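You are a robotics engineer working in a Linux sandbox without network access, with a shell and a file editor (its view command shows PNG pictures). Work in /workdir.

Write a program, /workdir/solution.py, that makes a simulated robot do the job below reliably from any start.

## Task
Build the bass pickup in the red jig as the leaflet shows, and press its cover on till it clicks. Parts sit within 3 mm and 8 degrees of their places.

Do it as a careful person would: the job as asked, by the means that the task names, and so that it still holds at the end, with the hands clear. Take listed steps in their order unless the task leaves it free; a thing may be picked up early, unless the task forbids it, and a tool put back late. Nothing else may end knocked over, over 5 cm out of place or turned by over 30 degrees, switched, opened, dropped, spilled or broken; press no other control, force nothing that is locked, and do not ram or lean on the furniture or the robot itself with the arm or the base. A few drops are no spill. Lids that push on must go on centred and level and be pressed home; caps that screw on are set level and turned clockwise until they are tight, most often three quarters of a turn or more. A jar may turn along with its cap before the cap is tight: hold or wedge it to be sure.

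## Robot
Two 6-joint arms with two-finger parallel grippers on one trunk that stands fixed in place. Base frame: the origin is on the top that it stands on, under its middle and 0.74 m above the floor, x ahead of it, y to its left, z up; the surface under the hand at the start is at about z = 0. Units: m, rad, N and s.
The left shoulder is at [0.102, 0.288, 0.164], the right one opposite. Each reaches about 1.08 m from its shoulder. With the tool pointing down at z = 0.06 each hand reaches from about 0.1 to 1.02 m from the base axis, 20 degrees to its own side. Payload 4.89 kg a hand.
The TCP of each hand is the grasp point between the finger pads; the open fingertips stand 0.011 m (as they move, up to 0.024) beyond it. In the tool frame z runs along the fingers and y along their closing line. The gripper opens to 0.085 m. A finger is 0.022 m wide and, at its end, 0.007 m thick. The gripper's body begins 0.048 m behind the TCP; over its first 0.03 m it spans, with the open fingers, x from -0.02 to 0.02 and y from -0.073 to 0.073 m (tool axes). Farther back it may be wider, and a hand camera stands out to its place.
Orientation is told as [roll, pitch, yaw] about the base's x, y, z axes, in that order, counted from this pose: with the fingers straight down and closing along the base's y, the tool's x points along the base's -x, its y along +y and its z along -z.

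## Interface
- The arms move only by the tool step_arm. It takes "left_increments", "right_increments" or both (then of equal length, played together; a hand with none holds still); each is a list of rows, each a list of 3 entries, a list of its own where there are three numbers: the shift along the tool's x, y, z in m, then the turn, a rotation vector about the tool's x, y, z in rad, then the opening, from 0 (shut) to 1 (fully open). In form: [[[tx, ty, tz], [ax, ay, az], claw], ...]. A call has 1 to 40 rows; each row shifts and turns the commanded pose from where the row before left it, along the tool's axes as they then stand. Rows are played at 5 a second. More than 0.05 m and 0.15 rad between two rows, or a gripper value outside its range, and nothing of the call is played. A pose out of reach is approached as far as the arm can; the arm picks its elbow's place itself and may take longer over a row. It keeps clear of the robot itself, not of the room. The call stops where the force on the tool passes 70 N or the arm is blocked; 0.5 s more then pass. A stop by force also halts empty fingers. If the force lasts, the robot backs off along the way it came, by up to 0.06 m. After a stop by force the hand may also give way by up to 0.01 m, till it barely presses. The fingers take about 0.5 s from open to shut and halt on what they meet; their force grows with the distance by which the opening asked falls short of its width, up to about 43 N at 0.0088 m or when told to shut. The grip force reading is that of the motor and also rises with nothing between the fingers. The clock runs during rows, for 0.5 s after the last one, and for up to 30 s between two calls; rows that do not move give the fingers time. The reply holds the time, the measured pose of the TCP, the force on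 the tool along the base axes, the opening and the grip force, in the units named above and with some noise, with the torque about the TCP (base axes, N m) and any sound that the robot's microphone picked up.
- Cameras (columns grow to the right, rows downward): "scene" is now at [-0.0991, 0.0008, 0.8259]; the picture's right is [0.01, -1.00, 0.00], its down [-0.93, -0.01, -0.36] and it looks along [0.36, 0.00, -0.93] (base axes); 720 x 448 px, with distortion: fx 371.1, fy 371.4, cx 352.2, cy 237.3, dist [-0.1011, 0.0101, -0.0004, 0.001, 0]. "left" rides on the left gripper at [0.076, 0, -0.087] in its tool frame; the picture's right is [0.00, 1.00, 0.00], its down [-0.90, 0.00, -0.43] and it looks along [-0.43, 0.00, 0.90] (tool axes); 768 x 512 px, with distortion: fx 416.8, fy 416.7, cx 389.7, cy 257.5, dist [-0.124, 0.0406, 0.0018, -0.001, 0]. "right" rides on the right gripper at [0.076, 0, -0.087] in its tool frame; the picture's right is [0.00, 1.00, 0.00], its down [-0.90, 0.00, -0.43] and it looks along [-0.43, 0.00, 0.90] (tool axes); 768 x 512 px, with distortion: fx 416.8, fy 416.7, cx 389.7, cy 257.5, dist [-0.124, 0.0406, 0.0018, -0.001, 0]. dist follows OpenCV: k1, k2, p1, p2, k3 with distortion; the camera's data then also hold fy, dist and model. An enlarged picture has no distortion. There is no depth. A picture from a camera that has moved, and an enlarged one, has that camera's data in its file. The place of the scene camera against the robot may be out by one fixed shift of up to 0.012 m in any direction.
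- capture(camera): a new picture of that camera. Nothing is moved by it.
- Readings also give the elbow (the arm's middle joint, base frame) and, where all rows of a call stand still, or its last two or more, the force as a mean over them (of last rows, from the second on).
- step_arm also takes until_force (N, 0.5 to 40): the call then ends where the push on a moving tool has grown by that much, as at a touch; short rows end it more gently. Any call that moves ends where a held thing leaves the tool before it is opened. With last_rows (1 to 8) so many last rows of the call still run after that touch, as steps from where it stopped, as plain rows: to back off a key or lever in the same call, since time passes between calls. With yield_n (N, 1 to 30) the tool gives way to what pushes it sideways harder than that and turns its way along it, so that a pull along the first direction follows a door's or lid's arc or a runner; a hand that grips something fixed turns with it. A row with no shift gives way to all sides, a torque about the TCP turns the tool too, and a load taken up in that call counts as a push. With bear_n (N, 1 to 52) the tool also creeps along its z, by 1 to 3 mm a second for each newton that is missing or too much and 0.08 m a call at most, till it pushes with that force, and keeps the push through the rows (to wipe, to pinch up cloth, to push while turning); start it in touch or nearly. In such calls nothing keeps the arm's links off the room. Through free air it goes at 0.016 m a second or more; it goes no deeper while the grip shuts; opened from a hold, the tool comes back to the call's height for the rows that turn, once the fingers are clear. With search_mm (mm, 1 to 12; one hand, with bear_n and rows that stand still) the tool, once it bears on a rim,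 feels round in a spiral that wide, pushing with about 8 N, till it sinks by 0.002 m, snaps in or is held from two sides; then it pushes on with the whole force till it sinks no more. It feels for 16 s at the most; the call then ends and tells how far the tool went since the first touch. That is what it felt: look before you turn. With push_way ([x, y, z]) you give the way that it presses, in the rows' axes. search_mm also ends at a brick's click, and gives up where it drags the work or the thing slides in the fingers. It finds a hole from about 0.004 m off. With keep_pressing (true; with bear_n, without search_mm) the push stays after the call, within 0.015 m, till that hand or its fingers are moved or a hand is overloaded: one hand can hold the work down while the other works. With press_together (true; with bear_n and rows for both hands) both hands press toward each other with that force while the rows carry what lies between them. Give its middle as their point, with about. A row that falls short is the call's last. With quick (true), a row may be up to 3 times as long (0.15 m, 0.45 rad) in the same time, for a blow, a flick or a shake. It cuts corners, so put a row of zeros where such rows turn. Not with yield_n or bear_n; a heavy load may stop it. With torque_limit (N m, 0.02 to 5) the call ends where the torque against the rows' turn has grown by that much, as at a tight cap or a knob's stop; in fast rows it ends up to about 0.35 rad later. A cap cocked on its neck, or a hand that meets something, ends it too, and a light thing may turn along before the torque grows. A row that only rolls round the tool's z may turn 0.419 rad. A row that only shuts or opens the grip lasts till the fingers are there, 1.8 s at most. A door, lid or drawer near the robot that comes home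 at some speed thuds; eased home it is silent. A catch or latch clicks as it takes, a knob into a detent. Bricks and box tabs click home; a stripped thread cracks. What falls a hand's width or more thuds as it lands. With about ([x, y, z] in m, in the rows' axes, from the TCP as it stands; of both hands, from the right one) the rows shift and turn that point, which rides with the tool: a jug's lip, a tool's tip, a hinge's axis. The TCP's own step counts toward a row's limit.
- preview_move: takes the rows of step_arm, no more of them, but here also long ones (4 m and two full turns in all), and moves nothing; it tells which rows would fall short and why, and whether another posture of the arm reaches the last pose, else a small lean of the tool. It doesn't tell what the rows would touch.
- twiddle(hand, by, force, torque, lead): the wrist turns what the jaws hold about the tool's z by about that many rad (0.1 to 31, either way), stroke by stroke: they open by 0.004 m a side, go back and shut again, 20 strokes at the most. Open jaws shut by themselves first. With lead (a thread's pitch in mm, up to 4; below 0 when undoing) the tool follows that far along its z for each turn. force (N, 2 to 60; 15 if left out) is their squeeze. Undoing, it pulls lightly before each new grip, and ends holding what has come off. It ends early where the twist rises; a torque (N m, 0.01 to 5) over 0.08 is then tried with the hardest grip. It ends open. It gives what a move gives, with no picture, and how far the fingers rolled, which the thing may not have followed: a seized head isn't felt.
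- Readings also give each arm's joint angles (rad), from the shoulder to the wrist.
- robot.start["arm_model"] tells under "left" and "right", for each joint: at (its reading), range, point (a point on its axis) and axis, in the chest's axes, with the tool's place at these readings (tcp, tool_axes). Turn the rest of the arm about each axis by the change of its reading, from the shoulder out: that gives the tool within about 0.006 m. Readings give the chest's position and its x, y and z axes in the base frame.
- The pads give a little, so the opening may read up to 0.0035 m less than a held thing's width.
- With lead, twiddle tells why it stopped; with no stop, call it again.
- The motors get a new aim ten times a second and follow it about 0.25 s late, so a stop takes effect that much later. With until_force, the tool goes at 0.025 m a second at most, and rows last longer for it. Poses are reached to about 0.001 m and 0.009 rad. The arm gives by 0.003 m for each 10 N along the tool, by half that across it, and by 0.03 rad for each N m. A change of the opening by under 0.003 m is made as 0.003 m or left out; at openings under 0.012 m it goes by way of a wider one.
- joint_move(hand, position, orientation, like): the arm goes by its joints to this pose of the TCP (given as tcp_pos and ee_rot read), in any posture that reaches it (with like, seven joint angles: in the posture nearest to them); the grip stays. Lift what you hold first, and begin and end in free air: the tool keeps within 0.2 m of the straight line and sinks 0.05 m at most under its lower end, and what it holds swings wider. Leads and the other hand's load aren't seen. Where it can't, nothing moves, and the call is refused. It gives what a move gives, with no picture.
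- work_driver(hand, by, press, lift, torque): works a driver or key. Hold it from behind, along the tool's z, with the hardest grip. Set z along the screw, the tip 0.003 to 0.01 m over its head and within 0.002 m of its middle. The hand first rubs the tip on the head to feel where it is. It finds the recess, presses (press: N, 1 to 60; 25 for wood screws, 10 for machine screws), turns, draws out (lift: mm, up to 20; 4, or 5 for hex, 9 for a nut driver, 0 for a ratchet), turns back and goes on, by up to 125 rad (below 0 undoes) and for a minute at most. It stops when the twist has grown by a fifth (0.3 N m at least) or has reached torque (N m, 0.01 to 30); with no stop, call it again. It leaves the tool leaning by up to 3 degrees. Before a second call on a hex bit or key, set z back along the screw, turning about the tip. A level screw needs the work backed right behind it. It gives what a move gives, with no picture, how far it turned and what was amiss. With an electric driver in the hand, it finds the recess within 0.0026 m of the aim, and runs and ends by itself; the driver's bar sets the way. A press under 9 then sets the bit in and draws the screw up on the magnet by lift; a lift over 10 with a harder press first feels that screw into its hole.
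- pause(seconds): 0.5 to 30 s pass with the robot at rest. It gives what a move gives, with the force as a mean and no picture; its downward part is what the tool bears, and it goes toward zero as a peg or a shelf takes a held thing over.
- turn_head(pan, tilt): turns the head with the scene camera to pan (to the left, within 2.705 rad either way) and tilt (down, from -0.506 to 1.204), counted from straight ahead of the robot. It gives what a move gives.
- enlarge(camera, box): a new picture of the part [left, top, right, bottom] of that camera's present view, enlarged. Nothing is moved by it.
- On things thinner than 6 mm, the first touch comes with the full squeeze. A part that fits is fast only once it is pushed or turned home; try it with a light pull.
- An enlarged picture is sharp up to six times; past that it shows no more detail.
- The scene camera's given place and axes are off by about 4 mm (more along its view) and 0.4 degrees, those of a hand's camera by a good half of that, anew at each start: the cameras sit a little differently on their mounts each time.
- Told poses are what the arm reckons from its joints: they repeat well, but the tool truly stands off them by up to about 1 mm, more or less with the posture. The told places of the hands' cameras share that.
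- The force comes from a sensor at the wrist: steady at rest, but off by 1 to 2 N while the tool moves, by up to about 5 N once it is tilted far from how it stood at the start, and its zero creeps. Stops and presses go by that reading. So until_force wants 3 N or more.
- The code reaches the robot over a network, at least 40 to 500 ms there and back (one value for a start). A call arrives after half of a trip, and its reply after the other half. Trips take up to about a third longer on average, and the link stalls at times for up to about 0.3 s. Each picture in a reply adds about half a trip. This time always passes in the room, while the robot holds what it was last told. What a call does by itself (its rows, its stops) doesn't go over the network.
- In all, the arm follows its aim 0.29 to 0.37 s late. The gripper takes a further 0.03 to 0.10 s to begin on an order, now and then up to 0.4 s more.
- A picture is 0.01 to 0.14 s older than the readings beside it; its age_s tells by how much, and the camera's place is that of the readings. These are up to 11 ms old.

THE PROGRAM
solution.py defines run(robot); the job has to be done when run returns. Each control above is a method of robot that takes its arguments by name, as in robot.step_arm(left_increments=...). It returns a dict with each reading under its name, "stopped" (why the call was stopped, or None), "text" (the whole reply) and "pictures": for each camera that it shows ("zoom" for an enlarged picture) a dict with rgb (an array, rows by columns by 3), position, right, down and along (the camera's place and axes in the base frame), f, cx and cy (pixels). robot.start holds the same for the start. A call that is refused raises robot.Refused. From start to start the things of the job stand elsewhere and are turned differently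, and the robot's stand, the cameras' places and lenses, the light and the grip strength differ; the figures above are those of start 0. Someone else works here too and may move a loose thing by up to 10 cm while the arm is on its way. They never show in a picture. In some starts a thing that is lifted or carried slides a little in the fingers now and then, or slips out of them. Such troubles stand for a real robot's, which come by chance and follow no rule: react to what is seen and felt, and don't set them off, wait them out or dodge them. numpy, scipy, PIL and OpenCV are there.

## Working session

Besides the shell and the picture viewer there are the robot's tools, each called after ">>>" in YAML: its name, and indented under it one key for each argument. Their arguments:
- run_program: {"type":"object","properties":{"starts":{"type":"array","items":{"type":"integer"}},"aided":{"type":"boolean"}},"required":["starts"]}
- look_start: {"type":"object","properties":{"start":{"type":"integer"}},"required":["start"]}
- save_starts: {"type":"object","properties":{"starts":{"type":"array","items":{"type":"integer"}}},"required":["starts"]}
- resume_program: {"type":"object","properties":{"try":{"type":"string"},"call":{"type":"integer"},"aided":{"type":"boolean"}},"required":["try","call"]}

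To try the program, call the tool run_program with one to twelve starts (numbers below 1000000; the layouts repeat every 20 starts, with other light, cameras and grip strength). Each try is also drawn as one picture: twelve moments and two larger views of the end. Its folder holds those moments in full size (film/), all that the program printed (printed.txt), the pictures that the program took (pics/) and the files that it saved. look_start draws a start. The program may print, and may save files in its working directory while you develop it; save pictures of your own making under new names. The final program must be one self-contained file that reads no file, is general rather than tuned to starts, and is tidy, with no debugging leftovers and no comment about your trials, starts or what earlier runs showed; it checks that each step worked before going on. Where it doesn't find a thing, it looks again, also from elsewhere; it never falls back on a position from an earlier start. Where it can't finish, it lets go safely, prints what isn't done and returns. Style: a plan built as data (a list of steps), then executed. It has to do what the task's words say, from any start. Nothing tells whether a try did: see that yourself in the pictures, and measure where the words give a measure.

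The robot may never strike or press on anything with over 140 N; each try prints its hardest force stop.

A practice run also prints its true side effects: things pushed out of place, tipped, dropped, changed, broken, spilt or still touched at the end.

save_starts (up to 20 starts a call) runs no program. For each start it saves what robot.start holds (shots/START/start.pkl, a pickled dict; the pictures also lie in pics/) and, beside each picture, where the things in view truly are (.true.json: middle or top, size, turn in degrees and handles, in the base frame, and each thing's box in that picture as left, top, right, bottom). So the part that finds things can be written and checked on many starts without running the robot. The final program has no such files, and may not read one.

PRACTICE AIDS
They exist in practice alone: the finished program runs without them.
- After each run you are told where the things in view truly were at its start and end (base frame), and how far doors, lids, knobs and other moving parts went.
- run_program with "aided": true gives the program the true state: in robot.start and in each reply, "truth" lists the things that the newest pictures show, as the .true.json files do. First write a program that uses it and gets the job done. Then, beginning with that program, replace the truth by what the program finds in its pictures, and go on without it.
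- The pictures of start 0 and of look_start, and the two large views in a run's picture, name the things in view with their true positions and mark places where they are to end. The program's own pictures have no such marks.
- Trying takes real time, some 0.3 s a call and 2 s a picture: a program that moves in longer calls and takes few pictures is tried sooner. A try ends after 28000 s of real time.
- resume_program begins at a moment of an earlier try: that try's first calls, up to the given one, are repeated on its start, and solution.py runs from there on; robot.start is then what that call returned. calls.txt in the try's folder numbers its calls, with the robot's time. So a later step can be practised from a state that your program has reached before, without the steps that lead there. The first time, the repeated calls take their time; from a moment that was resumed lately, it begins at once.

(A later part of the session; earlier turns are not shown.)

```bash
cd /workdir; cat src/d_robot.py src/e_arm.py src/f_bench.py
```

```text
# ---------------------------------------------------------------- the robot's shape and joints

DOWN = np.diag([-1.0, 1.0, -1.0, 1.0])
LENS = twisted([75.8, 0, -87.1, 0, 0, 0]) @ frame(pitch=-0.445) @ frame(yaw=np.pi / 2)
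FULL_GAP, PAD_GIVE = 85.2, 3.8
SHOULDER = np.array([60.0, -420.0, 164.0])
UPPER_ARM, FOREARM, SIDESTEP, WRIST, HAND = 425.0, 392.0, 134.0, 100.0, 242.0
JOINT_LOW = np.array([-2.9, -1.6, 0.15, -1.1, 0.3, -2.95])
JOINT_HIGH = np.array([2.9, 1.9, 2.775, 4.7, 2.85, 2.95])
HAND_BALLS = np.array([(0, -22, -68, 22), (0, 22, -68, 22), (0, 0, -95, 42), (0, 0, -125, 40), (55, 0, -112, 14), (82, 0, -100, 25)])
BASE_BALLS = np.array([(60, -420, z, radius) for z, radius in ((30, 75), (70, 65), (110, 60), (164, 60))])
MAST = [block((-48, 48), (-48, 48), (0, 70), 48), block((-100, 72), (-34, 34), (60, 122), 15),
        Solid(frame(-85, 0, 470, pitch=-0.2), np.array([24.0, 24.0, 380.0]), 24)]


def finger_reach(gap):
    """How far the fingertips stand beyond the TCP."""
    return np.sqrt(57.15 ** 2 - (gap / 2 - 5) ** 2) - 33.0


@lru_cache(maxsize=None)
def fingers(gap):
    """The pads, backs and links of both fingers, in the tool frame."""
    tip, inner = finger_reach(gap), gap / 2
    swing = np.arcsin(37.6 / 57.15) - np.arcsin((inner - 5) / 57.15)
    knuckle, crank = (inner + 8, tip - 45), (30.6 + 32 * np.cos(swing - 0.13), -84.5 + 32 * np.sin(swing - 0.13))
    solids = []
    for side in (-1, 1):
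        def at(y, z):
            return side * y, z
        solids += [block((-11, 11), (side * inner, side * (inner + back)), (tip - start, tip - end))
                   for back, start, end in ((7.5, 0, 10), (11, 10, 19), (15, 19, 45))]
        solids += [strut(at(*knuckle), at(12.7, -78), 39, 13),
                   strut(at(inner + 25, tip - 51), at(*crank), 28, 14),
                   strut(at(*knuckle), at(inner + 25, tip - 51), 28, 14)]
    return solids


@lru_cache(maxsize=None)
def finger_balls(gap):
    return np.vstack([solid.skin(5.5 if solid.half[0] < 12 else 14) for solid in fingers(gap)])


def mirrored(poses, side):
    """The left arm is the mirror image of the right one."""
    flip = np.array([1.0, -side, 1.0, 1.0])
    return poses * flip[:, None] * flip


def arm_axes(heading):
    zero = np.zeros_like(heading)
    return np.stack([np.cos(heading), np.sin(heading), zero], -1), np.stack([-np.sin(heading), np.cos(heading), zero], -1)


def joints_for(poses, side):
    """Joint angles, elbow up, for an array of tool poses; NaN where there are none."""
    poses = mirrored(np.asarray(poses).reshape(-1, 4, 4), side)
    along = poses[:, :3, 2]
    wrist = poses[:, :3, 3] - HAND * along - SHOULDER
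    with np.errstate(invalid="ignore"):
        heading = np.arctan2(wrist[:, 1], wrist[:, 0]) - np.arcsin(SIDESTEP / np.hypot(wrist[:, 0], wrist[:, 1]))
        ahead, aside = arm_axes(heading)
        link = unit(np.cross(along, aside))
        out, up = ((wrist - WRIST * link) * ahead).sum(1), (wrist - WRIST * link)[:, 2]
        elbow = np.arccos((out ** 2 + up ** 2 - UPPER_ARM ** 2 - FOREARM ** 2) / (2 * UPPER_ARM * FOREARM))
    lift = np.arctan2(out, up) - np.arctan2(FOREARM * np.sin(elbow), UPPER_ARM + FOREARM * np.cos(elbow))
    nod = lift + elbow + np.arctan2(link[:, 2], (link * ahead).sum(1))
    lean = np.arccos(np.clip((along * aside).sum(1), -1, 1))
    roll = np.arctan2((link * poses[:, :3, 1]).sum(1), -(link * poses[:, :3, 0]).sum(1))
    return np.stack([heading, lift, elbow, nod, lean, roll], 1)


def posture(joints, side):
    """The tool poses at these joint angles, and balls that cover the arm from shoulder to flange."""
    heading, lift, elbow, nod, lean, roll = joints.T
    ahead, aside = arm_axes(heading)

    def pointing(angle):
        return ahead * np.sin(angle)[:, None] + np.outer(np.cos(angle), [0, 0, 1])

    bend = SHOULDER + UPPER_ARM * pointing(lift)
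    end = bend + FOREARM * pointing(lift + elbow)
    link = pointing(lift + elbow - nod + np.pi / 2)
    wrist = end + SIDESTEP * aside + WRIST * link
    along = aside * np.cos(lean)[:, None] + np.cross(aside, link) * np.sin(lean)[:, None]
    across = np.cross(link, along) * np.sin(roll)[:, None] - link * np.cos(roll)[:, None]
    poses = np.tile(np.eye(4), (len(joints), 1, 1))
    poses[:, :3] = np.stack([across, np.cross(along, across), along, wrist + HAND * along], 2)
    limbs = [(SHOULDER + 40 * aside, SHOULDER + 158 * aside, 60, 5),
             (SHOULDER + 138 * aside, bend + 138 * aside, 52, 12),
             (bend + 27 * aside, bend + 147 * aside, 56, 4),
             (bend + 7 * aside, end + 7 * aside, 40, 12),
             (end - 13 * aside, end + SIDESTEP * aside, 42, 6),
             (wrist - 110 * link, wrist + 10 * link, 42, 5),
             (wrist - 20 * along, wrist + 90 * along, 42, 5)]
    balls = np.stack([np.c_[a + (b - a) * k, np.full(len(joints), radius)]
                      for a, b, radius, count in limbs for k in np.linspace(0, 1, count)], 1)
    return mirrored(poses, side), balls * [1, -side, 1, 1]


def ball_gap(a, b):
    return (np.linalg.norm(a[:, :, None, :3] - b[:, None, :, :3], axis=3) - a[:, :, None, 3] - b[:, None, :, 3]).min((1, 2))


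def placed_balls(poses, balls):
    centres = np.einsum("nij,kj->nki", poses[:, :3, :3], balls[:, :3]) + poses[:, None, :3, 3]
    return np.concatenate([centres, np.broadcast_to(balls[:, 3:], centres.shape[:2] + (1,))], 2)


def arm_balls(poses, side, gap):
    """For each tool pose, balls round the arm from its base to its fingers; None if it cannot take them all."""
    joints = joints_for(poses, side)
    if not ((joints > JOINT_LOW) & (joints < JOINT_HIGH)).all():
        return None
    limbs = posture(joints, side)[1]
    base = np.tile(BASE_BALLS * (1, -side, 1, 1), (len(joints), 1, 1))
    hand = placed_balls(poses, np.vstack([HAND_BALLS, finger_balls(gap)[::20]]))
    root, forearm, wrist = np.concatenate([base, limbs[:, :17]], 1), limbs[:, 21:33], limbs[:, 33:]
    if min(ball_gap(hand, root).min() - 28, ball_gap(wrist, root).min() - 40, ball_gap(hand, forearm).min() - 22) < 0:
        return None
    return np.concatenate([base, limbs, hand[:, :len(HAND_BALLS)]], 1)


# ---------------------------------------------------------------- driving an arm

class Arm:
    """One arm: its readings, the pose that it was last told to take, and its camera."""

    def __init__(self, robot, name):
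        self.robot, self.name, self.side = robot, name, 1 if name == "left" else -1
        self.optics = robot.start["pictures"][name]
        self.offset, self.lens_error = np.zeros(3), np.eye(4)
        self.clicks = 0
        self.read(robot.start)
        self.aim, self.width, self.load = self.pose, FULL_GAP, None

    def read(self, reply):
        roll, pitch, yaw = reply[f"{self.name}_ee_rot"]
        self.pose = frame(*np.multiply(reply[f"{self.name}_tcp_pos"], 1000) + self.offset, yaw, pitch, roll) @ DOWN
        self.gap = 1000 * reply[f"{self.name}_finger_gap"]
        self.stopped = reply.get("stopped")
        self.clicks += "click" in reply.get("text", "")

    def shift_origin(self, shift):
        """Makes the arm's readings agree with the model of the bench."""
        self.offset, self.pose, self.aim = self.offset + shift, shifted(self.pose, shift), shifted(self.aim, shift)

    def increments(self, poses):
        steps = [twist_of(inverse(a) @ b) for a, b in zip([self.aim, *poses], poses)]
        rows = [[(step[:3] / 1000).tolist(), step[3:].tolist(), min(self.width / FULL_GAP, 1.0)] for step in steps]
        return {f"{self.name}_increments": rows}

    def can_play(self, poses):
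        """Asks the robot whether it reaches all of these poses."""
        sample = [poses[k] for k in np.unique(np.linspace(0, len(poses) - 1, 36).round().astype(int))]
        try:
            return "fall short" not in self.robot.preview_move(**self.increments(sample))["text"]
        except self.robot.Refused:
            return False

    def play(self, poses, **options):
        """Goes through the poses; tells whether it came to the last one."""
        for first in range(0, len(poses), 40):
            batch = poses[first:first + 40]
            self.read(self.robot.step_arm(**self.increments(batch), **options))
            miss = twist_of(inverse(batch[-1]) @ self.pose)
            if self.stopped or np.linalg.norm(miss[:3]) > 4 or np.linalg.norm(miss[3:]) > 0.04:
                self.aim = self.pose
                return False
            self.aim = batch[-1] @ twisted(miss * (0.5, 0.5, 0.5, 0.2, 0.2, 0.2) * (not options))
        return True

    def move(self, pose, step=20):
        return self.play([*line_between(self.aim, pose, step), pose])

    def feel(self, pose, force=4, step=5):
        """Goes slowly toward the pose; tells whether it touched something on the way."""
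        return not self.play(line_between(self.aim, pose, step), until_force=force)

    def rise(self, height):
        return self.move(raised(self.aim, height), 8)

    def has_load(self):
        return self.load is not None and self.gap > self.load.width - PAD_GIVE

    def held_part(self):
        return Part(self.load.part.shape, self.pose @ self.load.pose)

    def grip(self, width):
        self.width = float(np.clip(width, 0, FULL_GAP))
        self.play([self.aim] * 3)

    def photograph(self, points):
        """An enlarged picture that takes in the points."""
        optics = self.optics
        height, width = np.shape(optics["rgb"])[:2]
        seen = carried(inverse(self.pose @ LENS), points)
        slopes = np.clip(seen[:, :2] / np.maximum(seen[:, 2:], 1), -1.2, 1.2)
        squares, (k1, k2) = (slopes ** 2).sum(1, keepdims=True), optics.get("dist", (0, 0))[:2]
        pixels = slopes * (1 + k1 * squares + k2 * squares ** 2) * optics["f"] + (optics["cx"], optics["cy"])
        low, high = np.clip([pixels.min(0) - 10, pixels.max(0) + 10], 0, (width, height))
        size = np.array([width, height]) * max(((high - low) / (width, height)).max(), 1 / 5)
        corner = np.clip((low + high - size) / 2, 0, (width, height) - size)
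        reply = self.robot.enlarge(camera=self.name, box=[int(v) for v in (*corner, *(corner + size))])
        blinds = [Solid(self.pose @ solid.pose, solid.half + 1.2) for solid in fingers(round(self.gap))]
        return View(reply["pictures"]["zoom"], self.offset, self.lens_error, blinds)


# ---------------------------------------------------------------- the model of the bench

UP = np.array([0.0, 0.0, 1.0])
JIG_HEIGHT, BOARD_TOP = 16.0, 9.0
TABLE = block((-2000, 2000), (-2000, 2000), (-500, 0))
ALL_LOW_THINGS = TABLE.moved(frame(z=38))
RACK_HOLES = [(x, y, -7) for x in (-235, -195, -155, -115) for y in (33, 85)]
FIXTURES = [block((-260, 260), (-115, 115), (-30, -7), 8),
            *(block((-250, -100), (y - 13, y + 13), (-7, 2)) for y in (33, 85)),
            *(block((x - 4, x + 4), (-15, 25), (-7, 1)) for x in (143, 207)),
            *(block((x - 4, x + 4), (82, 98), (-7, 1)) for x in (89, 131)),
            *(block((x - 6, x + 6), (y - 4, y + 4), (-7, 1)) for x in (180, 225) for y in (73, 103))]
LEAFLET_UNSEEN = block((360, 760), (-290, 460), (0, 275))
LEAFLET_BODY = block((-214, 214), (-156, 156), (-130, 4)).moved(LEAFLET_LEAN)


@dataclass(eq=False)
class Part:
    shape: Shape
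    pose: np.ndarray
    score: float = 1.0
    seated: bool = False
    failures: int = 0

    def solids(self):
        return [solid.moved(self.pose) for solid in self.shape.solids]


@dataclass(eq=False)
class Load:
    """A part in a hand, its pose in the tool frame, and its width between the fingers."""
    part: Part
    pose: np.ndarray
    width: float

    def balls(self):
        return np.vstack([solid.moved(self.pose).skin(7) for solid in self.part.shape.solids])


@dataclass(eq=False)
class Bench:
    """Where the jig, the board with its holders, the leaflet and the parts are.

    The board's frame is that of the jig when it was first seen.
    """
    jig: np.ndarray = None
    board: np.ndarray = None
    leaflet: np.ndarray = None
    parts: list = field(default_factory=list)

    def fixtures(self):
        if self.jig is None:
            return [TABLE.moved(frame(z=70))]
        return [TABLE, JIG.solids[0].moved(self.jig), *(solid.moved(self.board) for solid in FIXTURES)]

    def move_jig(self, pose):
        """Moves the jig, and what is seated in it, to this place and heading."""
        pose = frame(*pose[:2, 3], JIG_HEIGHT, yaw_of(pose))
        for part in self.seated():
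            part.pose = pose @ inverse(self.jig) @ part.pose
        self.jig, self.board = pose, pose if self.board is None else self.board

    def tall_things(self):
        return [*MAST, LEAFLET_UNSEEN if self.leaflet is None else LEAFLET_BODY.moved(self.leaflet)]

    def obstacles(self, *but):
        return [*self.fixtures(), *self.tall_things(),
                *(solid for part in self.parts if part not in but for solid in part.solids())]

    def loose(self, shape=None):
        return [part for part in self.parts if not part.seated and shape in (None, part.shape)]

    def seated(self):
        return [part for part in self.parts if part.seated]

    def is_on_jig(self, part):
        return JIG.solids[0].distance_to(carried(inverse(self.jig), part.pose[:3, 3]) * (1, 1, 0)) < 0

    def ground(self, points):
        """The height of the table, fixture or seated part under each point."""
        heights = np.zeros(len(points))
        for solid in self.fixtures() + [solid for part in self.seated() for solid in part.solids()]:
            under = solid.distance_to(np.c_[points[:, :2], np.full(len(points), solid.pose[2, 3])]) < 0
            heights[under] = np.maximum(heights[under], solid.pose[2, 3] + solid.half[2])
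        return heights

    def rests(self, shape, pose):
        """The poses in which a part may rest about here, level or tipped over an edge."""
        if shape.is_round:
            return self.pole_rests(pose)
        top = carried(pose, (0, 0, shape.half[2]))
        foot = frame(*top[:2], 0, yaw_of(pose))
        spots = shape.solids[0].skin(1.5)[:, :3]
        spots = spots[spots[:, 2] < 0.01 - shape.half[2]]
        spots[:, 2] = self.ground(carried(foot, spots))
        facets = ConvexHull(np.vstack([spots, spots * (1, 1, 0) - UP])).equations
        planes = -facets[facets[:, 2] > 0.6][:, [0, 1, 3]] / facets[facets[:, 2] > 0.6][:, 2:3]
        chosen = [planes[(planes @ (x, y, 1)).argmin()] for x, y in ((0, 0), (5, 0), (-5, 0), (0, 4), (0, -4))]
        poses = [foot @ frame(z=c, pitch=-np.arctan(a), roll=np.arctan(b)) @ frame(z=shape.half[2])
                 for a, b, c in dict.fromkeys(tuple(plane.round(2)) for plane in chosen)]
        return [shifted(rest, (top - carried(rest, (0, 0, shape.half[2]))) * (1, 1, 0)) for rest in poses]

    def pole_rests(self, pose):
        x, y, _ = pose[:3, 3]
        if tilt_of(pose) < 0.8:
            holes = [carried(self.board, RACK_HOLES), *(carried(part.pose, [(along, 0, -12) for along in POLE_XS])
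                                                        for part in self.seated() if part.shape is COIL)]
            floors = [z for *centre, z in np.vstack(holes) if np.hypot(*np.subtract(centre, (x, y))) < 3]
            return [frame(x, y, z + POLE.half[2]) for z in (*floors, *self.ground(pose[None, :3, 3]))]
        heights = self.ground(carried(pose, [(0, side, end) for side in (-1.5, 1.5) for end in (-7, 7)]))
        lying = frame(x, y, heights.max() + POLE.corner, np.arctan2(pose[1, 2], pose[0, 2]), np.pi / 2)
        return [lying] if np.ptp(heights) < 1 else []
```

```bash
cd /workdir; cat src/g_pilot.py src/h_scout.py
```

```text
# ---------------------------------------------------------------- planning and making moves

LIFTS = sorted(itertools.product((0, 12, 25, 50, 120), repeat=2), key=sum)
PARKING = [(400, 520, 320), (480, 600, 380)]


def around(centre, radius):
    return centre + radius * np.array([(1, 0, 0), (0, 1, 0), (-1, 0, 0), (0, -1, 0),
                                       (0.7, 0.7, 0), (0.7, -0.7, 0), (-0.7, 0.7, 0), (-0.7, -0.7, 0)])


def swing(start, goal, side):
    """Tool poses along an even turn of all joints, without the start."""
    first, last = joints_for([start, goal], side)
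    if np.isnan(first + last).any():
        return [goal]
    rough = posture(np.linspace(first, last, 13), side)[0]
    steps = np.array([twist_of(inverse(a) @ b) for a, b in zip(rough, rough[1:])])
    rows = 12 * max(np.linalg.norm(steps[:, :3], axis=1).max() / 30, np.linalg.norm(steps[:, 3:], axis=1).max() / 0.125)
    return [*posture(np.linspace(first, last, int(rows) + 2), side)[0][1:-1], goal]


class Pilot:
    """Moves one arm at a time, clear of everything in the model of the bench."""

    def __init__(self, robot, bench):
        self.bench = bench
        self.arms = [Arm(robot, "left"), Arm(robot, "right")]
        self.working = None

    def arms_for(self, point):
        """Both arms, the one that suits this place first."""
        border = 0 if self.working is None else -70 * self.working.side
        return self.arms if point[1] > border else self.arms[::-1]

    def room(self, arm, poses, width, solids, load=None):
        """The least room round the fingers and their load at these poses, with more kept round the arm."""
        poses = np.asarray(poses)
        balls = arm_balls(poses, arm.side, round(width))
        if balls is None:
            return -np.inf
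        tips = finger_balls(round(width)) if load is None else np.vstack([finger_balls(round(width)), load.balls()])
        return min(clearance(placed_balls(poses, tips), solids, 20), clearance(balls[:, 9:], solids, 26) - 6)

    def meets_other_arm(self, arm, poses):
        """Tells whether the arm comes near the other one, as that stands when parked."""
        other = self.arms[arm is self.arms[0]]
        parked = frame(*np.multiply(PARKING[0], (1, other.side, 1))) @ DOWN if other is self.working else other.pose
        own, others = arm_balls(np.asarray(poses), arm.side, 85), arm_balls(parked[None], other.side, 85)
        return own is not None and others is not None and ball_gap(own, others).min() < 60

    def routes(self, arm, goal):
        """Ways to the goal, short ones first: a straight leg out, swings, and a straight leg in."""
        start, dice = arm.aim, np.random.default_rng(0)
        ends = [(shifted(start, out * way_out), shifted(goal, back * way_in)) for out, back in LIFTS
                for way_out, way_in in ((UP, UP), (-start[:3, 2], -goal[:3, 2]))]
        for first, last in ends:
            yield first, last
        for _ in range(150):
            first, last = ends[dice.integers(len(ends))]
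            place = dice.uniform((220, -50, 110), (480, 420, 420)) * (1, arm.side, 1)
            yield first, frame(*place, yaw=dice.uniform(-np.pi, np.pi)) @ DOWN, last

    def travel(self, arm, goal, then=()):
        """Takes the arm to the goal, if there is a way and it can go on from there as told."""
        self.employ(arm)
        solids, asked = self.bench.obstacles(arm.load and arm.load.part), 0

        def room(poses, *more):
            return self.room(arm, poses, arm.gap, [*solids, *more], arm.load)

        room_out, room_in = min(room([arm.aim]) - 0.3, 2), min(room([goal]) - 0.3, 2)
        short_cut = line_between(arm.aim, goal, 10)
        if len(short_cut) < 8 and room(short_cut) > max(min(room_out, room_in), 0):
            return arm.move(goal, 10)
        for stops in self.routes(arm, goal) if room_in > -1 else ():
            if room(stops, ALL_LOW_THINGS) < 10:
                continue
            leg_out, leg_in = line_between(arm.aim, stops[0], 20), line_between(stops[-1], goal, 20)
            if room(leg_out) < room_out or room(leg_in) < room_in:
                continue
            swings = [swing(a, b, arm.side) for a, b in zip(stops, stops[1:])]
            if any(room(leg, ALL_LOW_THINGS) < 10 for leg in swings):
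                continue
            poses = [pose for leg in (leg_out, *swings, leg_in) for pose in (*leg, leg[-1])]
            if self.meets_other_arm(arm, poses[::3]):
                continue
            if arm.can_play([*poses, *then]):
                if not arm.play(poses):
                    raise Setback(f"the {arm.name} arm stopped on its way: {arm.stopped}")
                return True
            asked += 1
            if asked == 3:
                break
        return False

    def employ(self, arm):
        """Parks the other arm, if that has been at work."""
        if self.working not in (None, arm):
            self.park(self.working)
        self.working = arm

    def park(self, arm):
        self.working = arm
        if not any(self.travel(arm, frame(x, arm.side * y, z) @ DOWN) for x, y, z in PARKING):
            raise Setback(f"the {arm.name} arm finds no way out")
        self.working = None

    def outlooks(self, arm, centre, reach, lean):
        """Tool poses from which the camera looks down on the centre at about this lean, handy ones first."""
        poses, costs = [], []
        for extra, bearing, yaw in itertools.product((0, 0.2, 0.4, 0.6), np.arange(8) * np.pi / 4, np.arange(12) * np.pi / 6):
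            if lean + extra > 0 or bearing == 0:
                slant = twisted((lean + extra) * np.array([0, 0, 0, np.cos(bearing), np.sin(bearing), 0]))
                pose = frame(*centre) @ slant @ frame(0, 0, reach, yaw, 0.25) @ DOWN @ frame(*-LENS[:3, 3])
                poses.append(pose)
                costs.append(12 * extra + 2 * tilt_of(pose))
        moves = np.abs(joints_for(poses, arm.side) - joints_for(arm.pose, arm.side)) @ (1, 1, 1, 0.5, 0.5, 0.5)
        return [poses[k] for k in np.argsort(np.nan_to_num(moves, nan=99) + costs)]

    def look(self, arm, centre, radius, reach, lean=0.0, unlike=()):
        """A picture of the place from another side than the views in unlike; None if there is no such view."""
        solids, points, tries = self.bench.obstacles(), around(centre, radius), 0
        for pose in self.outlooks(arm, centre, reach, lean):
            eye = (pose @ LENS)[:3, 3]
            if any(unit(eye - centre) @ unit(view.eye - centre) > 0.94 for view in unlike):
                continue
            if any(solid.hides(eye, centre) for solid in self.bench.tall_things()):
                continue
            if self.room(arm, [pose], arm.gap, solids) > 12:
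                if self.travel(arm, pose):
                    return arm.photograph(points)
                tries += 1
                if tries == 6:
                    break
        return None


# ---------------------------------------------------------------- finding things

@dataclass(frozen=True)
class Look:
    """How to tell a kind of part from above: its stance, the least score, and the range of log(red / blue)."""
    shape: Shape
    stance: np.ndarray
    pitch: float
    least: float
    warmth: tuple


LOOKS = [Look(COVER, frame(z=20), 1.5, 0.66, (-0.3, 0.6)),
         Look(PLATE, frame(z=16), 1.5, 0.55, (0.2, 1.5)),
         Look(COIL, frame(z=14), 1.2, 0.54, (-0.6, 0.4)),
         Look(BAR, frame(z=17), 1.2, 0.6, (-0.6, 0.15)),
         Look(SPACER, frame(z=17), 0.9, 0.62, (0.12, 0.9)),
         Look(POLE, frame(z=15), 0.5, 0.45, (-0.6, 0.35)),
         Look(POLE, frame(z=7, pitch=np.pi / 2), 0.7, 0.42, (-0.6, 0.35))]
TOUCH_GIVE = 0.5
STOCK = {PLATE: 1, SPACER: 2, BAR: 1, COIL: 2, POLE: 8, COVER: 1}
CELLS = [(170, 190), (170, 20), (170, -150), (0, -150), (0, 20), (0, 190),
         (-170, 190), (-170, 20), (-170, -150), (-340, -150), (-340, 20), (-340, 190)]
WIDER_CELLS = [(x, y) for x in (-85, -255, -425, 85, 255, 425, -595) for y in (-65, 105, 275, -235) if y > -200 or x < -200]


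def is_lying(shape, pose):
    return shape.is_round and tilt_of(pose) > 0.8


def is_level(part):
    return tilt_of(part.pose) < 0.03


def outline(part, margin):
    """The corners of a box round a part."""
    corners = np.array(list(itertools.product((-1, 1), repeat=3))) * part.shape.half
    return np.vstack([carried(part.pose, corners) + shift for shift in around(np.zeros(3), margin)])


def look_of(shape, pose):
    return next(look for look in LOOKS if look.shape is shape and is_lying(shape, look.stance) == is_lying(shape, pose))


def has_colour(view, shape, pose):
    """Tells a part from cloth, jig, holes and bare board by the colour of its top."""
    along, across = np.meshgrid(np.linspace(-0.7, 0.7, 9), np.linspace(-0.7, 0.7, 9))
    lying = is_lying(shape, pose)
    face = (-np.sqrt(1 - across ** 2), across, along) if lying else (along * 0.8, across, 1 + 0 * along)
    colours = view.colours(carried(pose, np.stack(face, -1) * shape.half), 0.3)
    red, green, blue = 2 * np.log(np.median(colours, (0, 1)))
    low, high = look_of(shape, pose).warmth
    if not low < red - blue < high or green - (red + blue) / 2 < -0.15:
        return False
    if lying:
        return colours.mean((1, 2)).std() > 0.33
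    surround = view.colours(pose[:3, 3] + 35 * np.stack([along, across, 0 * along], -1), 1)
    return not shape.is_round or np.median(colours) > 0.6 * np.median(surround)


def overlap(a, b):
    """Tells whether two parts would cover one another, seen from above."""
    body_a, body_b = (part.shape.solids[0].moved(shifted(part.pose, -part.pose[2, 3] * UP)) for part in (a, b))
    if distance(body_a.pose, body_b.pose) > np.linalg.norm(body_a.half) + np.linalg.norm(body_b.half):
        return False
    return min(one.distance_to(other.skin(4)[:, :3] * (1, 1, 0)).min()
               for one, other in ((body_a, body_b), (body_b, body_a))) < -min(2.5, 0.9 * min(*body_a.half, *body_b.half))


class Scout:
    """Finds the jig, the leaflet and the parts, and keeps the model of the bench up to date."""

    def __init__(self, pilot):
        self.pilot, self.bench = pilot, pilot.bench

    def overview(self, arm, pose):
        if not self.pilot.travel(arm, pose @ DOWN):
            return []
        return [arm.photograph(carried(arm.pose @ LENS, [(-9, -9, 1), (9, 9, 1)]))]

    def find_jig(self):
        """Looks down from high up, from one place after another, till the jig shows."""
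        for x, y in ((300, 0), (300, 200), (300, -200), (450, 100), (450, -100), (230, 0)):
            arm = self.pilot.arms_for((x, y))[0]
            for view in self.overview(arm, frame(x, y, 330, pitch=0.25)):
                for rough in sweep(view, JIG, frame(z=JIG_HEIGHT), np.array([x - 20.0, y, 0]), 230, 2.0, 0.25)[:6]:
                    match = fit(JIG, rough.pose, [view], (3, 3, 3, 0.003, 0.003, 0.03))
                    red, green, blue = np.median(view.colours(carried(match.pose, around((0, 0, 7), 38))[None], 1)[0], 0)
                    if match.score > 0.55 and red > 1.15 * max(green, blue):
                        return self.bench.move_jig(frame(*match.pose[:3, 3], yaw_of(match.pose) % np.pi))
        raise Setback("the jig is nowhere in sight")

    def check_jig(self):
        """Looks whether the jig is still in its place, and finds it again if it is not."""
        for _ in range(2):
            centre = self.bench.jig[:3, 3]
            view = next(filter(None, (self.pilot.look(arm, centre, 90, 250) for arm in self.pilot.arms_for(centre))), None)
            match = view and fit(JIG, self.bench.jig, [view], (3, 3, 0.3, 0.002, 0.002, 0.03), self.bodies())
            if match and match.score > 0.65:
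                return self.bench.move_jig(match.pose)
            self.find_jig()

    def find_leaflet(self):
        expected = self.bench.board @ frame(70, -150, -JIG_HEIGHT)
        views = []
        for aside in (230, 140):
            for arm in self.pilot.arms_for((0, 0)):
                views += self.overview(arm, expected @ frame(arm.side * aside, -30, 400, (arm.side + 1) * np.pi / 2, 0.1))
            match = leaflet_in(views, expected)
            if match.score > 0.4:
                self.bench.leaflet = match.pose
                return
        raise Setback("the leaflet is nowhere in sight")

    def calibrate(self, arm):
        """Learns how the camera sits from views all round the jig, and the height of the hand from a touch."""
        bench, views, poses = self.bench, [], []
        arm.lens_error = np.eye(4)
        for quarter, height in ((0, 220), (0, 85), (1, 85), (2, 85), (3, 85)):
            pose = bench.jig @ frame(z=height, yaw=(-1 - arm.side * quarter) * np.pi / 2) @ frame(x=60 - 0.55 * height) @ DOWN
            if self.pilot.travel(arm, pose):
                view = arm.photograph(carried(bench.jig, JIG.rims[:, :3] * 1.1))
                match = fit(JIG, bench.jig, [view], (3, 3, 3, 0.01, 0.01, 0.02))
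                if match.score > 0.55:
                    views.append(view)
                    poses.append(match.pose)
        if len(views) < 3:
            raise Setback(f"the {arm.name} camera has too few views of the jig")
        error, seen = lens_error_from(views, poses)
        felt = self.touch_jig(arm, seen) - JIG.half[2]
        arm.lens_error = frame(*LENS[2, :3] * (seen[2, 3] - felt)) @ error
        if not any(other.offset.any() for other in self.pilot.arms):
            bench.jig = bench.board = frame(*seen[:2, 3], JIG_HEIGHT, yaw_of(seen))
        arm.shift_origin(bench.jig[:3, 3] - (*seen[:2, 3], felt))

    def touch_jig(self, arm, jig):
        """The height at which the shut fingers touch the jig's rim."""
        arm.grip(0)
        hover = jig @ frame(0, 36, JIG.half[2] + finger_reach(0) + 12, -np.pi / 2) @ DOWN
        if not self.pilot.travel(arm, hover) or not arm.feel(raised(hover, -20)):
            raise Setback(f"the {arm.name} hand does not feel the jig")
        height = arm.pose[2, 3] - finger_reach(0) + TOUCH_GIVE
        arm.move(raised(hover, 10))
        arm.grip(FULL_GAP)
        return height

    def settle(self, shape, pose, views, slack=1.5):
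        """The best fit of a part that rests about here."""
        hiders = self.bench.tall_things()
        best = Match(pose, 0.0)
        for rest in self.bench.rests(shape, pose):
            tipped = tilt_of(rest) > 0.03 and not shape.is_round
            if len(views) == 1:
                sight = views[0].eye - pose[:3, 3]
                rest = shifted(rest, sight * (1, 1, 0) * (rest[2, 3] - pose[2, 3]) / sight[2])
            lean = 0.06 if tipped else 0.002
            turn = 0.001 if shape.is_round and not is_lying(shape, rest) else 0.02 * slack * (3 if shape.is_round else 1)
            match = fit(shape, rest, views, (slack, slack, 1.0 if tipped else 0.3, lean, lean, turn), hiders)
            if match.score - 0.03 * tipped > best.score:
                best = Match(match.pose, match.score - 0.03 * tipped)
        return best

    def is_possible(self, part, view):
        """Tells whether the part stands clear of the robot and the leaflet, and is not a seated one seen again."""
        x, y, _ = centre = part.pose[:3, 3]
        tops = [carried(other.pose, other.shape.half * UP) for other in (part, *self.bench.seated()) if other.shape is part.shape]
        pixels = view.pixels(np.array(tops))
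        return (np.hypot(x - SHOULDER[0], abs(y) + SHOULDER[1]) > 85
                and all(solid.distance_to(centre) > 3 for solid in self.bench.tall_things())
                and (np.linalg.norm(pixels[1:] - pixels[0], axis=1) > 5 * view.scale(centre)).all())

    def scan(self, view, centre, span, shapes):
        """Brings the model up to date within a square about the centre."""
        bench, known, found = self.bench, self.bench.loose(), []
        for part in known:
            if np.abs(part.pose[:2, 3] - centre[:2]).max() < span and view.shows(part.pose[None, :3, 3], bench.tall_things())[0]:
                match = self.settle(part.shape, part.pose, [view], 0.8)
                if match.score > 0.85 * look_of(part.shape, part.pose).least and has_colour(view, part.shape, match.pose):
                    part.pose, part.score = match.pose, match.score
                else:
                    bench.parts.remove(part)
        for look in (look for look in LOOKS if look.shape in shapes):
            roughs = sweep(view, look.shape, look.stance, centre * (1, 1, 0), span, look.pitch, 0.55 * look.least)
            for rough in roughs[:40 if look.shape.is_round else 6]:
                if has_colour(view, look.shape, rough.pose):
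                    match = self.settle(look.shape, rough.pose, [view])
                    part = Part(look.shape, match.pose, match.score)
                    if match.score > look.least and has_colour(view, part.shape, part.pose) and self.is_possible(part, view):
                        found.append(part)
        kept = []
        for part in sorted(bench.loose() + found, key=lambda part: -part.score - 0.3 * (not part.shape.is_round) - 0.05 * (part in known)):
            if not any(overlap(part, other) for other in kept):
                part.failures = max(other.failures for other in (part, *known) if overlap(part, other))
                kept.append(part)
        bench.parts = bench.seated() + kept

    def search(self, centre, span=95):
        """Scans a square about the centre from above, with whichever camera gets a view of it."""
        for _ in range(20):
            if min(solid.distance_to(centre) for solid in self.bench.tall_things()) < 0.45 * span:
                centre = centre + (10 * np.sign(self.bench.board[0, 3] - centre[0]), 0, 0)
        wanted = [shape for shape, count in STOCK.items() if sum(part.shape is shape for part in self.bench.seated()) < count]
        for arm in self.pilot.arms_for(centre):
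            view = self.pilot.look(arm, centre, 1.2 * span, 120 + 2 * span)
            if view:
                return self.scan(view, centre, span, wanted)

    def survey(self, cells, until=lambda: False):
        """Searches the cells, which are given in the board's frame, till the condition holds."""
        for x, y in cells:
            if not until():
                self.search(carried(self.bench.board, (x, y, 0)))

    def choose(self, shape):
        """The loose part of this kind to take next; it is searched for if none is known."""
        bench = self.bench
        self.survey(CELLS + WIDER_CELLS, lambda: any(part.failures < 3 for part in bench.loose(shape)))
        if not bench.loose(shape):
            raise Setback(f"no {shape.name} is in sight")
        return min(bench.loose(shape), key=lambda part: (part.failures - 2.5 * bench.is_on_jig(part), -part.score))

    def refit_load(self, arm, view):
        """Sees how the held part lies in the fingers; it may have slid along them or across them."""
        guess, axes = arm.pose @ arm.load.pose, arm.pose[:3, :3]
        held, *slid = (fit(arm.load.part.shape, guess, [view], (across, 0.15, along, 0.004, turn, 0.004), axes=axes)
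                       for across, along, turn in ((0.4, 0.3, 0.01), (0.4, 2.5, 0.08), (2.5, 0.3, 0.08)))
        best = max(slid, key=lambda match: match.score)
        arm.load.pose = inverse(arm.pose) @ (best if best.score > held.score + 0.08 else held).pose

    def bodies(self, *but):
        return [part.solids()[0] for part in self.bench.seated() if part not in but]

    def follow_jig(self, arm, part):
        """Makes the jig's place in the model agree with what this camera sees past the part."""
        view = arm.photograph(carried(self.bench.jig, JIG.rims[:, :3] * 1.05))
        match = fit(JIG, self.bench.jig, [view], (1.2, 1.2, 0.2, 0.002, 0.002, 0.01), self.bodies() + part.solids()[:1])
        if match.score < 0.6:
            raise Setback("the jig is not where it was")
        self.bench.move_jig(match.pose)

    def fit_on_jig(self, part, view, spread, hiders):
        """Where a part that sits level on the jig is, and how well it shows there."""
        shape = PLATE_PINS if part.shape is PLATE else part.shape
        return fit(shape, part.pose, [view], (spread, spread, 0.1, 0.001, 0.001, spread / 80), hiders)

    def line_up(self, arm, support):
        """Sees the held part and what it goes onto, a seated part or else the jig; gives the pose of that."""
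        held = arm.held_part()
        self.follow_jig(arm, held)
        view = arm.photograph(np.vstack([outline(held, 8), *([] if support is None else [outline(support, 3)])]))
        self.refit_load(arm, view)
        if support is None:
            return self.bench.jig
        return self.fit_on_jig(support, view, 0.3, self.bodies(support) + arm.held_part().solids()[:1]).pose

    def is_in_seat(self, arm, part):
        """Tells whether the part shows at its place in the model, and notes just where."""
        before = inverse(self.bench.jig) @ part.pose
        self.follow_jig(arm, part)
        seat = part.pose = self.bench.jig @ before
        match = self.fit_on_jig(part, arm.photograph(outline(part, 8)), 0.7, self.bodies())
        part.pose = frame(*match.pose[:2, 3], seat[2, 3], yaw_of(match.pose))
        return match.score > 0.4 and distance(seat, part.pose) < 2
```

```bash
cd /workdir; cat src/i_grasp.py src/j_builder.py
```

```text
# ---------------------------------------------------------------- choosing grasps

@dataclass(frozen=True)
class Handle:
    """Two opposite faces of a part. The pose is midway between their upper edges, with y across them.

    Bites tell how far down the faces the fingers reach, offsets how far along them.
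    """
    pose: np.ndarray
    width: float
    bites: tuple
    offsets: tuple = (0,)
    cost: float = 0.0
    is_round: bool = False


@dataclass(frozen=True)
class Handling:
    """How a kind of part is held, how far above its seat it begins to enter, how far it may settle by itself,
    and how far apart the fingers are that press on it."""
    handles: tuple
    entry: float
    drop: float
    press_gap: float = 0.0


def both_ways(*offsets):
    return (0, *offsets, *(-offset for offset in offsets))


HANDLING = {
    PLATE: Handling((Handle(frame(z=1.25), 54, (1.8,), both_ways(12, 24)),
                     *(Handle(frame(x, z=19.25), 27, (14,), cost=4) for x in (-40, 40))), RECESS, 2.5, 22),
    SPACER: Handling((Handle(frame(z=3), 10, (4.8,), both_ways(6)),
                      Handle(frame(z=3, yaw=np.pi / 2), 46, (4.8,), cost=3)), 18, 8, 6),
    BAR: Handling((Handle(frame(z=3), 13, (4,), both_ways(10, 20)),
                   Handle(frame(z=3, yaw=np.pi / 2), 68, (4.8,), cost=3)), 6, 1),
    COIL: Handling((Handle(frame(z=6), 23, (5.5, 3.5), both_ways(10, 20, 30)),), 12, 7),
    POLE: Handling((Handle(frame(z=11), 9.5, (8, 5.5, 3.2), both_ways(5), is_round=True),), 18, 10),
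    COVER: Handling((Handle(frame(z=11), 54, (10, 6), both_ways(12, 24)),), 22, 1)}
LYING_POLE_HANDLES = (Handle(frame(x=-4.75, pitch=-np.pi / 2), 9.5, (8.6,), both_ways(2, 4, 6, 8)),
                      Handle(frame(x=-4.75, pitch=-np.pi / 2) @ frame(yaw=np.pi / 2), 22, (8.6,), both_ways(3, 6)))
LEANS = both_ways(0.2, 0.4, 0.6, 0.8, 1.05)
HOVER, LET_GO = 32.0, 5.0


@dataclass(frozen=True)
class Grasp:
    """An arm, its tool's pose in the part's frame, the width held, and where the part is to go."""
    arm: Arm
    hold: np.ndarray
    width: float
    opening: float
    goal: np.ndarray


def holds(part):
    """Ways to hold a part as it rests: cost, tool pose in the part's frame, width."""
    lying = is_lying(part.shape, part.pose)
    for handle in LYING_POLE_HANDLES if lying else HANDLING[part.shape].handles:
        turns = np.linspace(0, 2 * np.pi, 12 if handle.is_round else 2, endpoint=False)
        for (rank, bite), offset, turn, lean in itertools.product(enumerate(handle.bites), handle.offsets, turns, LEANS):
            corner = 0 if handle.is_round else np.sign(lean) * 11
            tips = frame(offset, 0, -bite, pitch=lean) @ frame(x=-corner)
            cost = handle.cost + rank + 5 * abs(lean) + abs(offset) / (5 if handle.is_round else 12)
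            yield cost, handle.pose @ frame(yaw=turn) @ tips @ DOWN @ frame(z=-finger_reach(handle.width)), handle.width


def alike(shape, pose):
    """The poses of a part that come to the same as this one."""
    if not shape.is_round:
        return [pose, pose @ frame(yaw=np.pi)]
    return [pose @ frame(yaw=yaw, roll=roll) for roll in (0, np.pi) for yaw in np.arange(8) * np.pi / 4]


class Planner:
    """Finds grasps with room for the hand both where a part is and where it is to go."""

    def __init__(self, pilot):
        self.pilot, self.bench = pilot, pilot.bench

    def room_to_take(self, arm, part, hold, width, opening):
        """The room round the open fingers on their way down to a part, up to 4 mm."""
        tool, others = part.pose @ hold, self.bench.obstacles(part)
        way = [raised(tool, height) for height in (2, 8, 16, HOVER)]
        if any(self.pilot.room(arm, [tool], gap, others) < 0.4 for gap in (width, opening)):
            return 0
        return 0 if self.pilot.meets_other_arm(arm, way[::3]) else min(self.pilot.room(arm, way, opening, others + part.solids()), 4)

    def opening_for(self, arm, part, hold, width):
        """The opening that has the most room, and that room."""
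        best = 0, 0
        if self.pilot.room(arm, [part.pose @ hold], width, self.bench.obstacles(part)) > 0.4:
            for margin in (12, 8, 5, 3.5):
                if best[0] < margin / 2 - 0.5:
                    opening = min(width + margin, FULL_GAP)
                    best = max(best, (self.room_to_take(arm, part, hold, width, opening), opening))
        return best[::-1]

    def release_height(self, arm, part, tool, width, drop):
        """How far above this tool pose the fingers have room to let go; None if that is more than the drop."""
        others = self.bench.obstacles(part)

        def is_clear(height):
            return all(self.pilot.room(arm, [raised(tool, height)], gap, others) > 0.45 for gap in (width, width + LET_GO))

        if tool[2, 2] > -0.4 or not is_clear(drop):
            return None
        return next((height for height in np.arange(0, drop, 0.5) if is_clear(height)), drop)

    def best_goal(self, arm, part, hold, width, goals, drop):
        """The cost of bringing the held part to the handiest of the goals, and that goal."""
        start, best = joints_for(part.pose @ hold, arm.side), (np.inf, None)
        for goal in goals:
            tool = goal @ hold
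            height = self.release_height(arm, part, tool, width, drop)
            hover = [raised(tool, HOVER)]
            if height is not None and self.pilot.room(arm, hover, width, self.bench.tall_things()) > 8:
                cost = 0.3 * height + 0.1 * np.abs(joints_for(tool, arm.side) - start).sum()
                if cost < best[0] and not self.pilot.meets_other_arm(arm, hover):
                    best = cost, goal
        return best

    def grasp(self, part, goals, drop):
        """The best grasp for bringing the part to one of the goals; None if there is none."""
        arms = self.pilot.arms_for(part.pose[:3, 3])
        options = [(cost + 1.5 * rank, arm, hold, width) for cost, hold, width in holds(part) for rank, arm in enumerate(arms)]
        best, least, weighed = None, np.inf, 0
        for cost, arm, hold, width in sorted(options, key=lambda option: option[0]):
            if cost >= least or weighed == 12:
                break
            opening, room = self.opening_for(arm, part, hold, width)
            cost += 4 - room
            if room > 1 and cost < least:
                extra, goal = self.best_goal(arm, part, hold, width, goals, drop)
                weighed += goal is not None
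                if cost + extra < least:
                    best, least = Grasp(arm, hold, width, opening, goal), cost + extra
        return best

    def free_spots(self, part, stance):
        """A few poses in which the part would rest on bare board or table, with room all round."""
        bench, shape, spots = self.bench, part.shape, []
        upright = [solid for solid in bench.obstacles(part) if solid.pose[2, 3] + solid.half[2] > BOARD_TOP + 1]
        places = carried(bench.board, list(itertools.product(range(-400, 241, 20), range(-100, 161, 20), (0,))))
        home = (part.pose[:3, 3] + carried(bench.jig, (0, 60, 0))) / 2
        body = shape.solids[0].moved(stance).skin(8)[:, :3]
        depth = -body[:, 2].min()
        for x, y, _ in places[np.argsort(np.linalg.norm(places - home, axis=1))]:
            level = frame(x, y, 0, yaw_of(bench.board))
            ground = bench.ground(carried(level, np.vstack([body + shift for shift in around(np.zeros(3), 12)])))
            if np.ptp(ground) < 0.5 and ground[0] < BOARD_TOP + 1 and x > 170:
                level = raised(level, ground[0] + depth)
                if clearance(np.c_[carried(level, body), np.zeros(len(body))], upright) > 24:
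                    if all(distance(level, spot) > 50 for spot in spots):
                        spots.append(level @ stance)
            if len(spots) == 3:
                break
        return spots

    def resting_goals(self, part):
        """Lists of poses for setting the part aside: level or upright, and for a pole also lying."""
        yield [pose for spot in self.free_spots(part, np.eye(4)) for pose in alike(part.shape, spot)]
        if part.shape.is_round:
            spots = self.free_spots(part, frame(pitch=np.pi / 2))
            yield [spot @ frame(roll=roll) for spot in spots for roll in np.arange(4) * np.pi / 2]

    def staging_grasp(self, part):
        """A grasp for setting an awkward part straight, or at least where there is room."""
        return next(filter(None, (self.grasp(part, goals, 1) for goals in self.resting_goals(part))), None)

    def resting_goal(self, arm):
        """Where the held part can be set aside; failing that, where it came from."""
        load = arm.load
        choices = (self.best_goal(arm, load.part, inverse(load.pose), load.width, goals, 2)[1] for goals in self.resting_goals(load.part))
        return next((goal for goal in choices if goal is not None), load.part.pose)


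# ---------------------------------------------------------------- the plan

@dataclass(frozen=True, eq=False)
class Step:
    """Puts a part at a place on the part of an earlier step, or on the jig."""
    title: str
    shape: Shape
    place: np.ndarray
    onto: "Step" = None
    clicks: bool = False


def make_plan():
    plate = Step("baseplate into the jig", PLATE, frame(z=JIG.half[2] - RECESS + PLATE.half[2]))
    spacers = [Step(f"{end} spacer onto its pins", SPACER, frame(x, 0, 4.25, np.pi / 2), plate)
               for end, x in (("left", 40), ("right", -40))]
    bar = Step("alnico bar between the ribs", BAR, frame(z=4.25), plate)
    coils = {row: Step(f"{row} coil onto its pins", COIL, frame(0, y, 13.25), plate) for row, y in (("front", 12), ("rear", -12))}
    poles = [Step(f"pole piece {number} into the {row} coil", POLE, frame(x, 0, -1), coil)
             for row, coil in coils.items() for number, x in enumerate(POLE_XS, 1)]
    cover = Step("cover on till it clicks", COVER, frame(z=12.25), plate, clicks=True)
    return [plate, *spacers, bar, *coils.values(), *poles, cover]


# ---------------------------------------------------------------- doing the steps

SQUEEZE = 6.0
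NUDGES = [(radius * np.cos(angle), radius * np.sin(angle), 0) for radius, count in ((0, 1), (1.0, 4), (1.9, 8))
          for angle in np.arange(count) * 2 * np.pi / count]
SEATED_WITHIN = 0.9


class Builder:
    """Carries out the steps of the plan."""

    def __init__(self, robot):
        self.bench = Bench()
        self.pilot = Pilot(robot, self.bench)
        self.scout, self.planner = Scout(self.pilot), Planner(self.pilot)
        self.fitted = {}

    def prepare(self):
        for arm in self.pilot.arms:
            arm.rise(max(360 - arm.pose[2, 3], 0))
        for arm in self.pilot.arms:
            self.pilot.park(arm)
        self.scout.find_jig()
        self.scout.find_leaflet()
        for arm in self.pilot.arms_for((0, 0))[::-1]:
            self.scout.calibrate(arm)
        self.scout.survey(CELLS)

    def seats(self, step):
        return alike(step.shape, (self.bench.jig if step.onto is None else self.fitted[step.onto].pose) @ step.place)

    def carry_out(self, step):
        for _ in range(8):
            try:
                arm = self.fetch(step)
                part = self.insert(step, arm)
                self.confirm(step, arm, part)
                self.fitted[step] = part
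                return
            except Setback as setback:
                print(f"{step.title}: {setback}")
                self.recover()
        raise Setback("every attempt has failed")

    def fetch(self, step):
        """Brings a part to just above its seat; an awkward one is set straight first. Gives the arm that holds it."""
        handling = HANDLING[step.shape]
        for _ in range(8):
            part = self.scout.choose(step.shape)
            direct = self.planner.grasp(part, self.seats(step), handling.drop) if is_level(part) else None
            grasp = direct or self.planner.staging_grasp(part)
            if grasp is None:
                part.failures += 1
                self.scout.search(part.pose[:3, 3], 50)
            elif self.approach(part, grasp):
                self.take(part, grasp)
                if direct:
                    self.carry(grasp.arm, grasp.goal, handling.entry + 8)
                    return grasp.arm
                self.set_down(grasp.arm, grasp.goal)
        raise Setback(f"no {step.shape.name} can be taken")

    def approach(self, part, grasp):
        """Hovers over the part and looks again; tells whether the grasp still holds good."""
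        arm, before = grasp.arm, part.pose
        self.pilot.employ(arm)
        arm.grip(grasp.opening)
        if not self.pilot.travel(arm, raised(before @ grasp.hold, HOVER), [before @ grasp.hold]):
            part.failures += 1
            return False
        self.scout.scan(arm.photograph(outline(part, 30)), before[:3, 3], 35, {part.shape, POLE})
        if part not in self.bench.parts:
            self.scout.search(before[:3, 3], 125)
            return False
        change = twist_of(inverse(before) @ part.pose)
        if np.linalg.norm(change[:3]) > 4 or np.linalg.norm(change[3:]) > (0.3 if part.shape.is_round else 0.08):
            return False
        return self.planner.room_to_take(arm, part, grasp.hold, grasp.width, grasp.opening) > 0.7

    def take(self, part, grasp):
        arm, tool = grasp.arm, part.pose @ grasp.hold
        part.failures += 1
        if not arm.move(raised(tool, 20), 8) or arm.feel(raised(tool, 3)) or not arm.move(tool):
            raise Setback(f"the fingers met something on their way to the {part.shape.name}")
        arm.grip(grasp.width - SQUEEZE)
        if not -PAD_GIVE < arm.gap - grasp.width < 1.5:
            raise Setback(f"the fingers did not close on the {part.shape.name}")
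        arm.load = Load(part, inverse(grasp.hold), grasp.width)
        arm.rise(HOVER)
        self.check_load(arm)

    def check_load(self, arm):
        if not arm.has_load():
            raise Setback(f"the {arm.load.part.shape.name} slipped out")

    def carry(self, arm, goal, height):
        """Brings the held part to this height above the goal."""
        tool = goal @ inverse(arm.load.pose)
        if not self.pilot.travel(arm, raised(tool, height), [raised(tool, height - 5)]):
            raise Setback(f"there is no way to carry the {arm.load.part.shape.name}")
        self.check_load(arm)

    def let_go(self, arm, pose):
        """Opens the fingers and lifts them off the part, which comes to rest in this pose."""
        part, width = arm.load.part, arm.load.width
        part.pose, arm.load = pose, None
        arm.grip(width + LET_GO)
        arm.rise(HOVER)
        return part

    def set_down(self, arm, goal):
        self.carry(arm, goal, 20)
        self.scout.refit_load(arm, arm.photograph(outline(arm.held_part(), 10)))
        tool = goal @ inverse(arm.load.pose)
        arm.move(raised(tool, 7), 8)
        arm.feel(raised(tool, -4), 3, 1.5)
        self.let_go(arm, next(iter(self.bench.rests(arm.load.part.shape, goal)), goal)).failures = 0

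    def insert(self, step, arm):
        """Lines the held part up by sight and lowers it by touch, trying close by where it meets a rim."""
        handling, load = HANDLING[step.shape], arm.load
        seats = alike(step.shape, self.scout.line_up(arm, self.fitted.get(step.onto)) @ step.place)
        seat = max(seats, key=lambda pose: np.trace(pose[:3, :3].T @ arm.held_part().pose[:3, :3]))
        low = self.planner.release_height(arm, load.part, seat @ inverse(load.pose), load.width, handling.drop)
        if low is None:
            raise Setback(f"the {step.shape.name} has slid too far in the fingers")
        for nudge in NUDGES:
            tool = shifted(seat, nudge) @ inverse(load.pose)
            arm.move(raised(tool, handling.entry + 2.5), 4)
            met_rim = arm.feel(raised(tool, max(handling.entry - 2.5, low)), 3, 1)
            self.check_load(arm)
            if not met_rim:
                if handling.entry - 2.5 > low:
                    arm.feel(raised(tool, low), 8, 2.5)
                return self.let_go(arm, seat)
            arm.rise(5)
        raise Setback(f"the {step.shape.name} does not enter")

    def confirm(self, step, arm, part):
        """Presses the part home, and checks by touch and by sight that it is there."""
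        gap, clicks = HANDLING[part.shape].press_gap, arm.clicks
        tool = frame(*part.pose[:2, 3], part.pose[2, 3] + part.shape.half[2] + finger_reach(gap), yaw_of(arm.pose @ DOWN)) @ DOWN
        arm.grip(gap)
        if not self.pilot.travel(arm, raised(tool, 24)):
            raise Setback(f"there is no way to feel the {part.shape.name}")
        height = self.height_felt(arm, tool)
        for force in (20, 35, 50) if step.clicks else (10, 20):
            if height < SEATED_WITHIN and (arm.clicks > clicks or not step.clicks):
                break
            rub = [] if step.clicks else [shifted(arm.aim, shift) for shift in around(np.zeros(3), 1.8)[[0, 4, 1, 6, 2, 7, 3, 5, 0]]]
            arm.play([arm.aim] * 10 + rub + [arm.aim] * 5, bear_n=force)
            arm.move(raised(tool, height + 6), 4)
            height = self.height_felt(arm, tool)
        arm.move(raised(tool, HOVER), 8)
        arm.grip(2 * part.shape.half[1] + 24)
        if abs(height) > 1.5 or not self.scout.is_in_seat(arm, part):
            raise Setback(f"the {part.shape.name} is not in its seat")
        if step.clicks and arm.clicks == clicks:
            print("no click")
        part.seated = True

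    def height_felt(self, arm, tool):
        """How far above this pose the tool touches something."""
        arm.feel(raised(tool, -4), 4, 2.5)
        return arm.pose[2, 3] + TOUCH_GIVE - tool[2, 3]

    def recover(self):
        """Empties the working hand, lifts it, and looks where things have got to."""
        arm = self.pilot.working or self.pilot.arms[0]
        below = carried(arm.pose, (0, 0, 25)) * (1, 1, 0) + JIG_HEIGHT * UP
        if arm.has_load():
            arm.rise(20)
            self.set_down(arm, self.planner.resting_goal(arm))
        elif arm.load is not None:
            self.bench.parts.remove(arm.load.part)
            arm.load = None
        else:
            arm.grip(arm.gap + LET_GO)
            arm.rise(HOVER)
        self.scout.check_jig()
        self.scout.search(below, 110)


def run(robot):
    builder = Builder(robot)
    builder.prepare()
    for step in make_plan():
        builder.carry_out(step)
    builder.pilot.park(builder.pilot.working)
```

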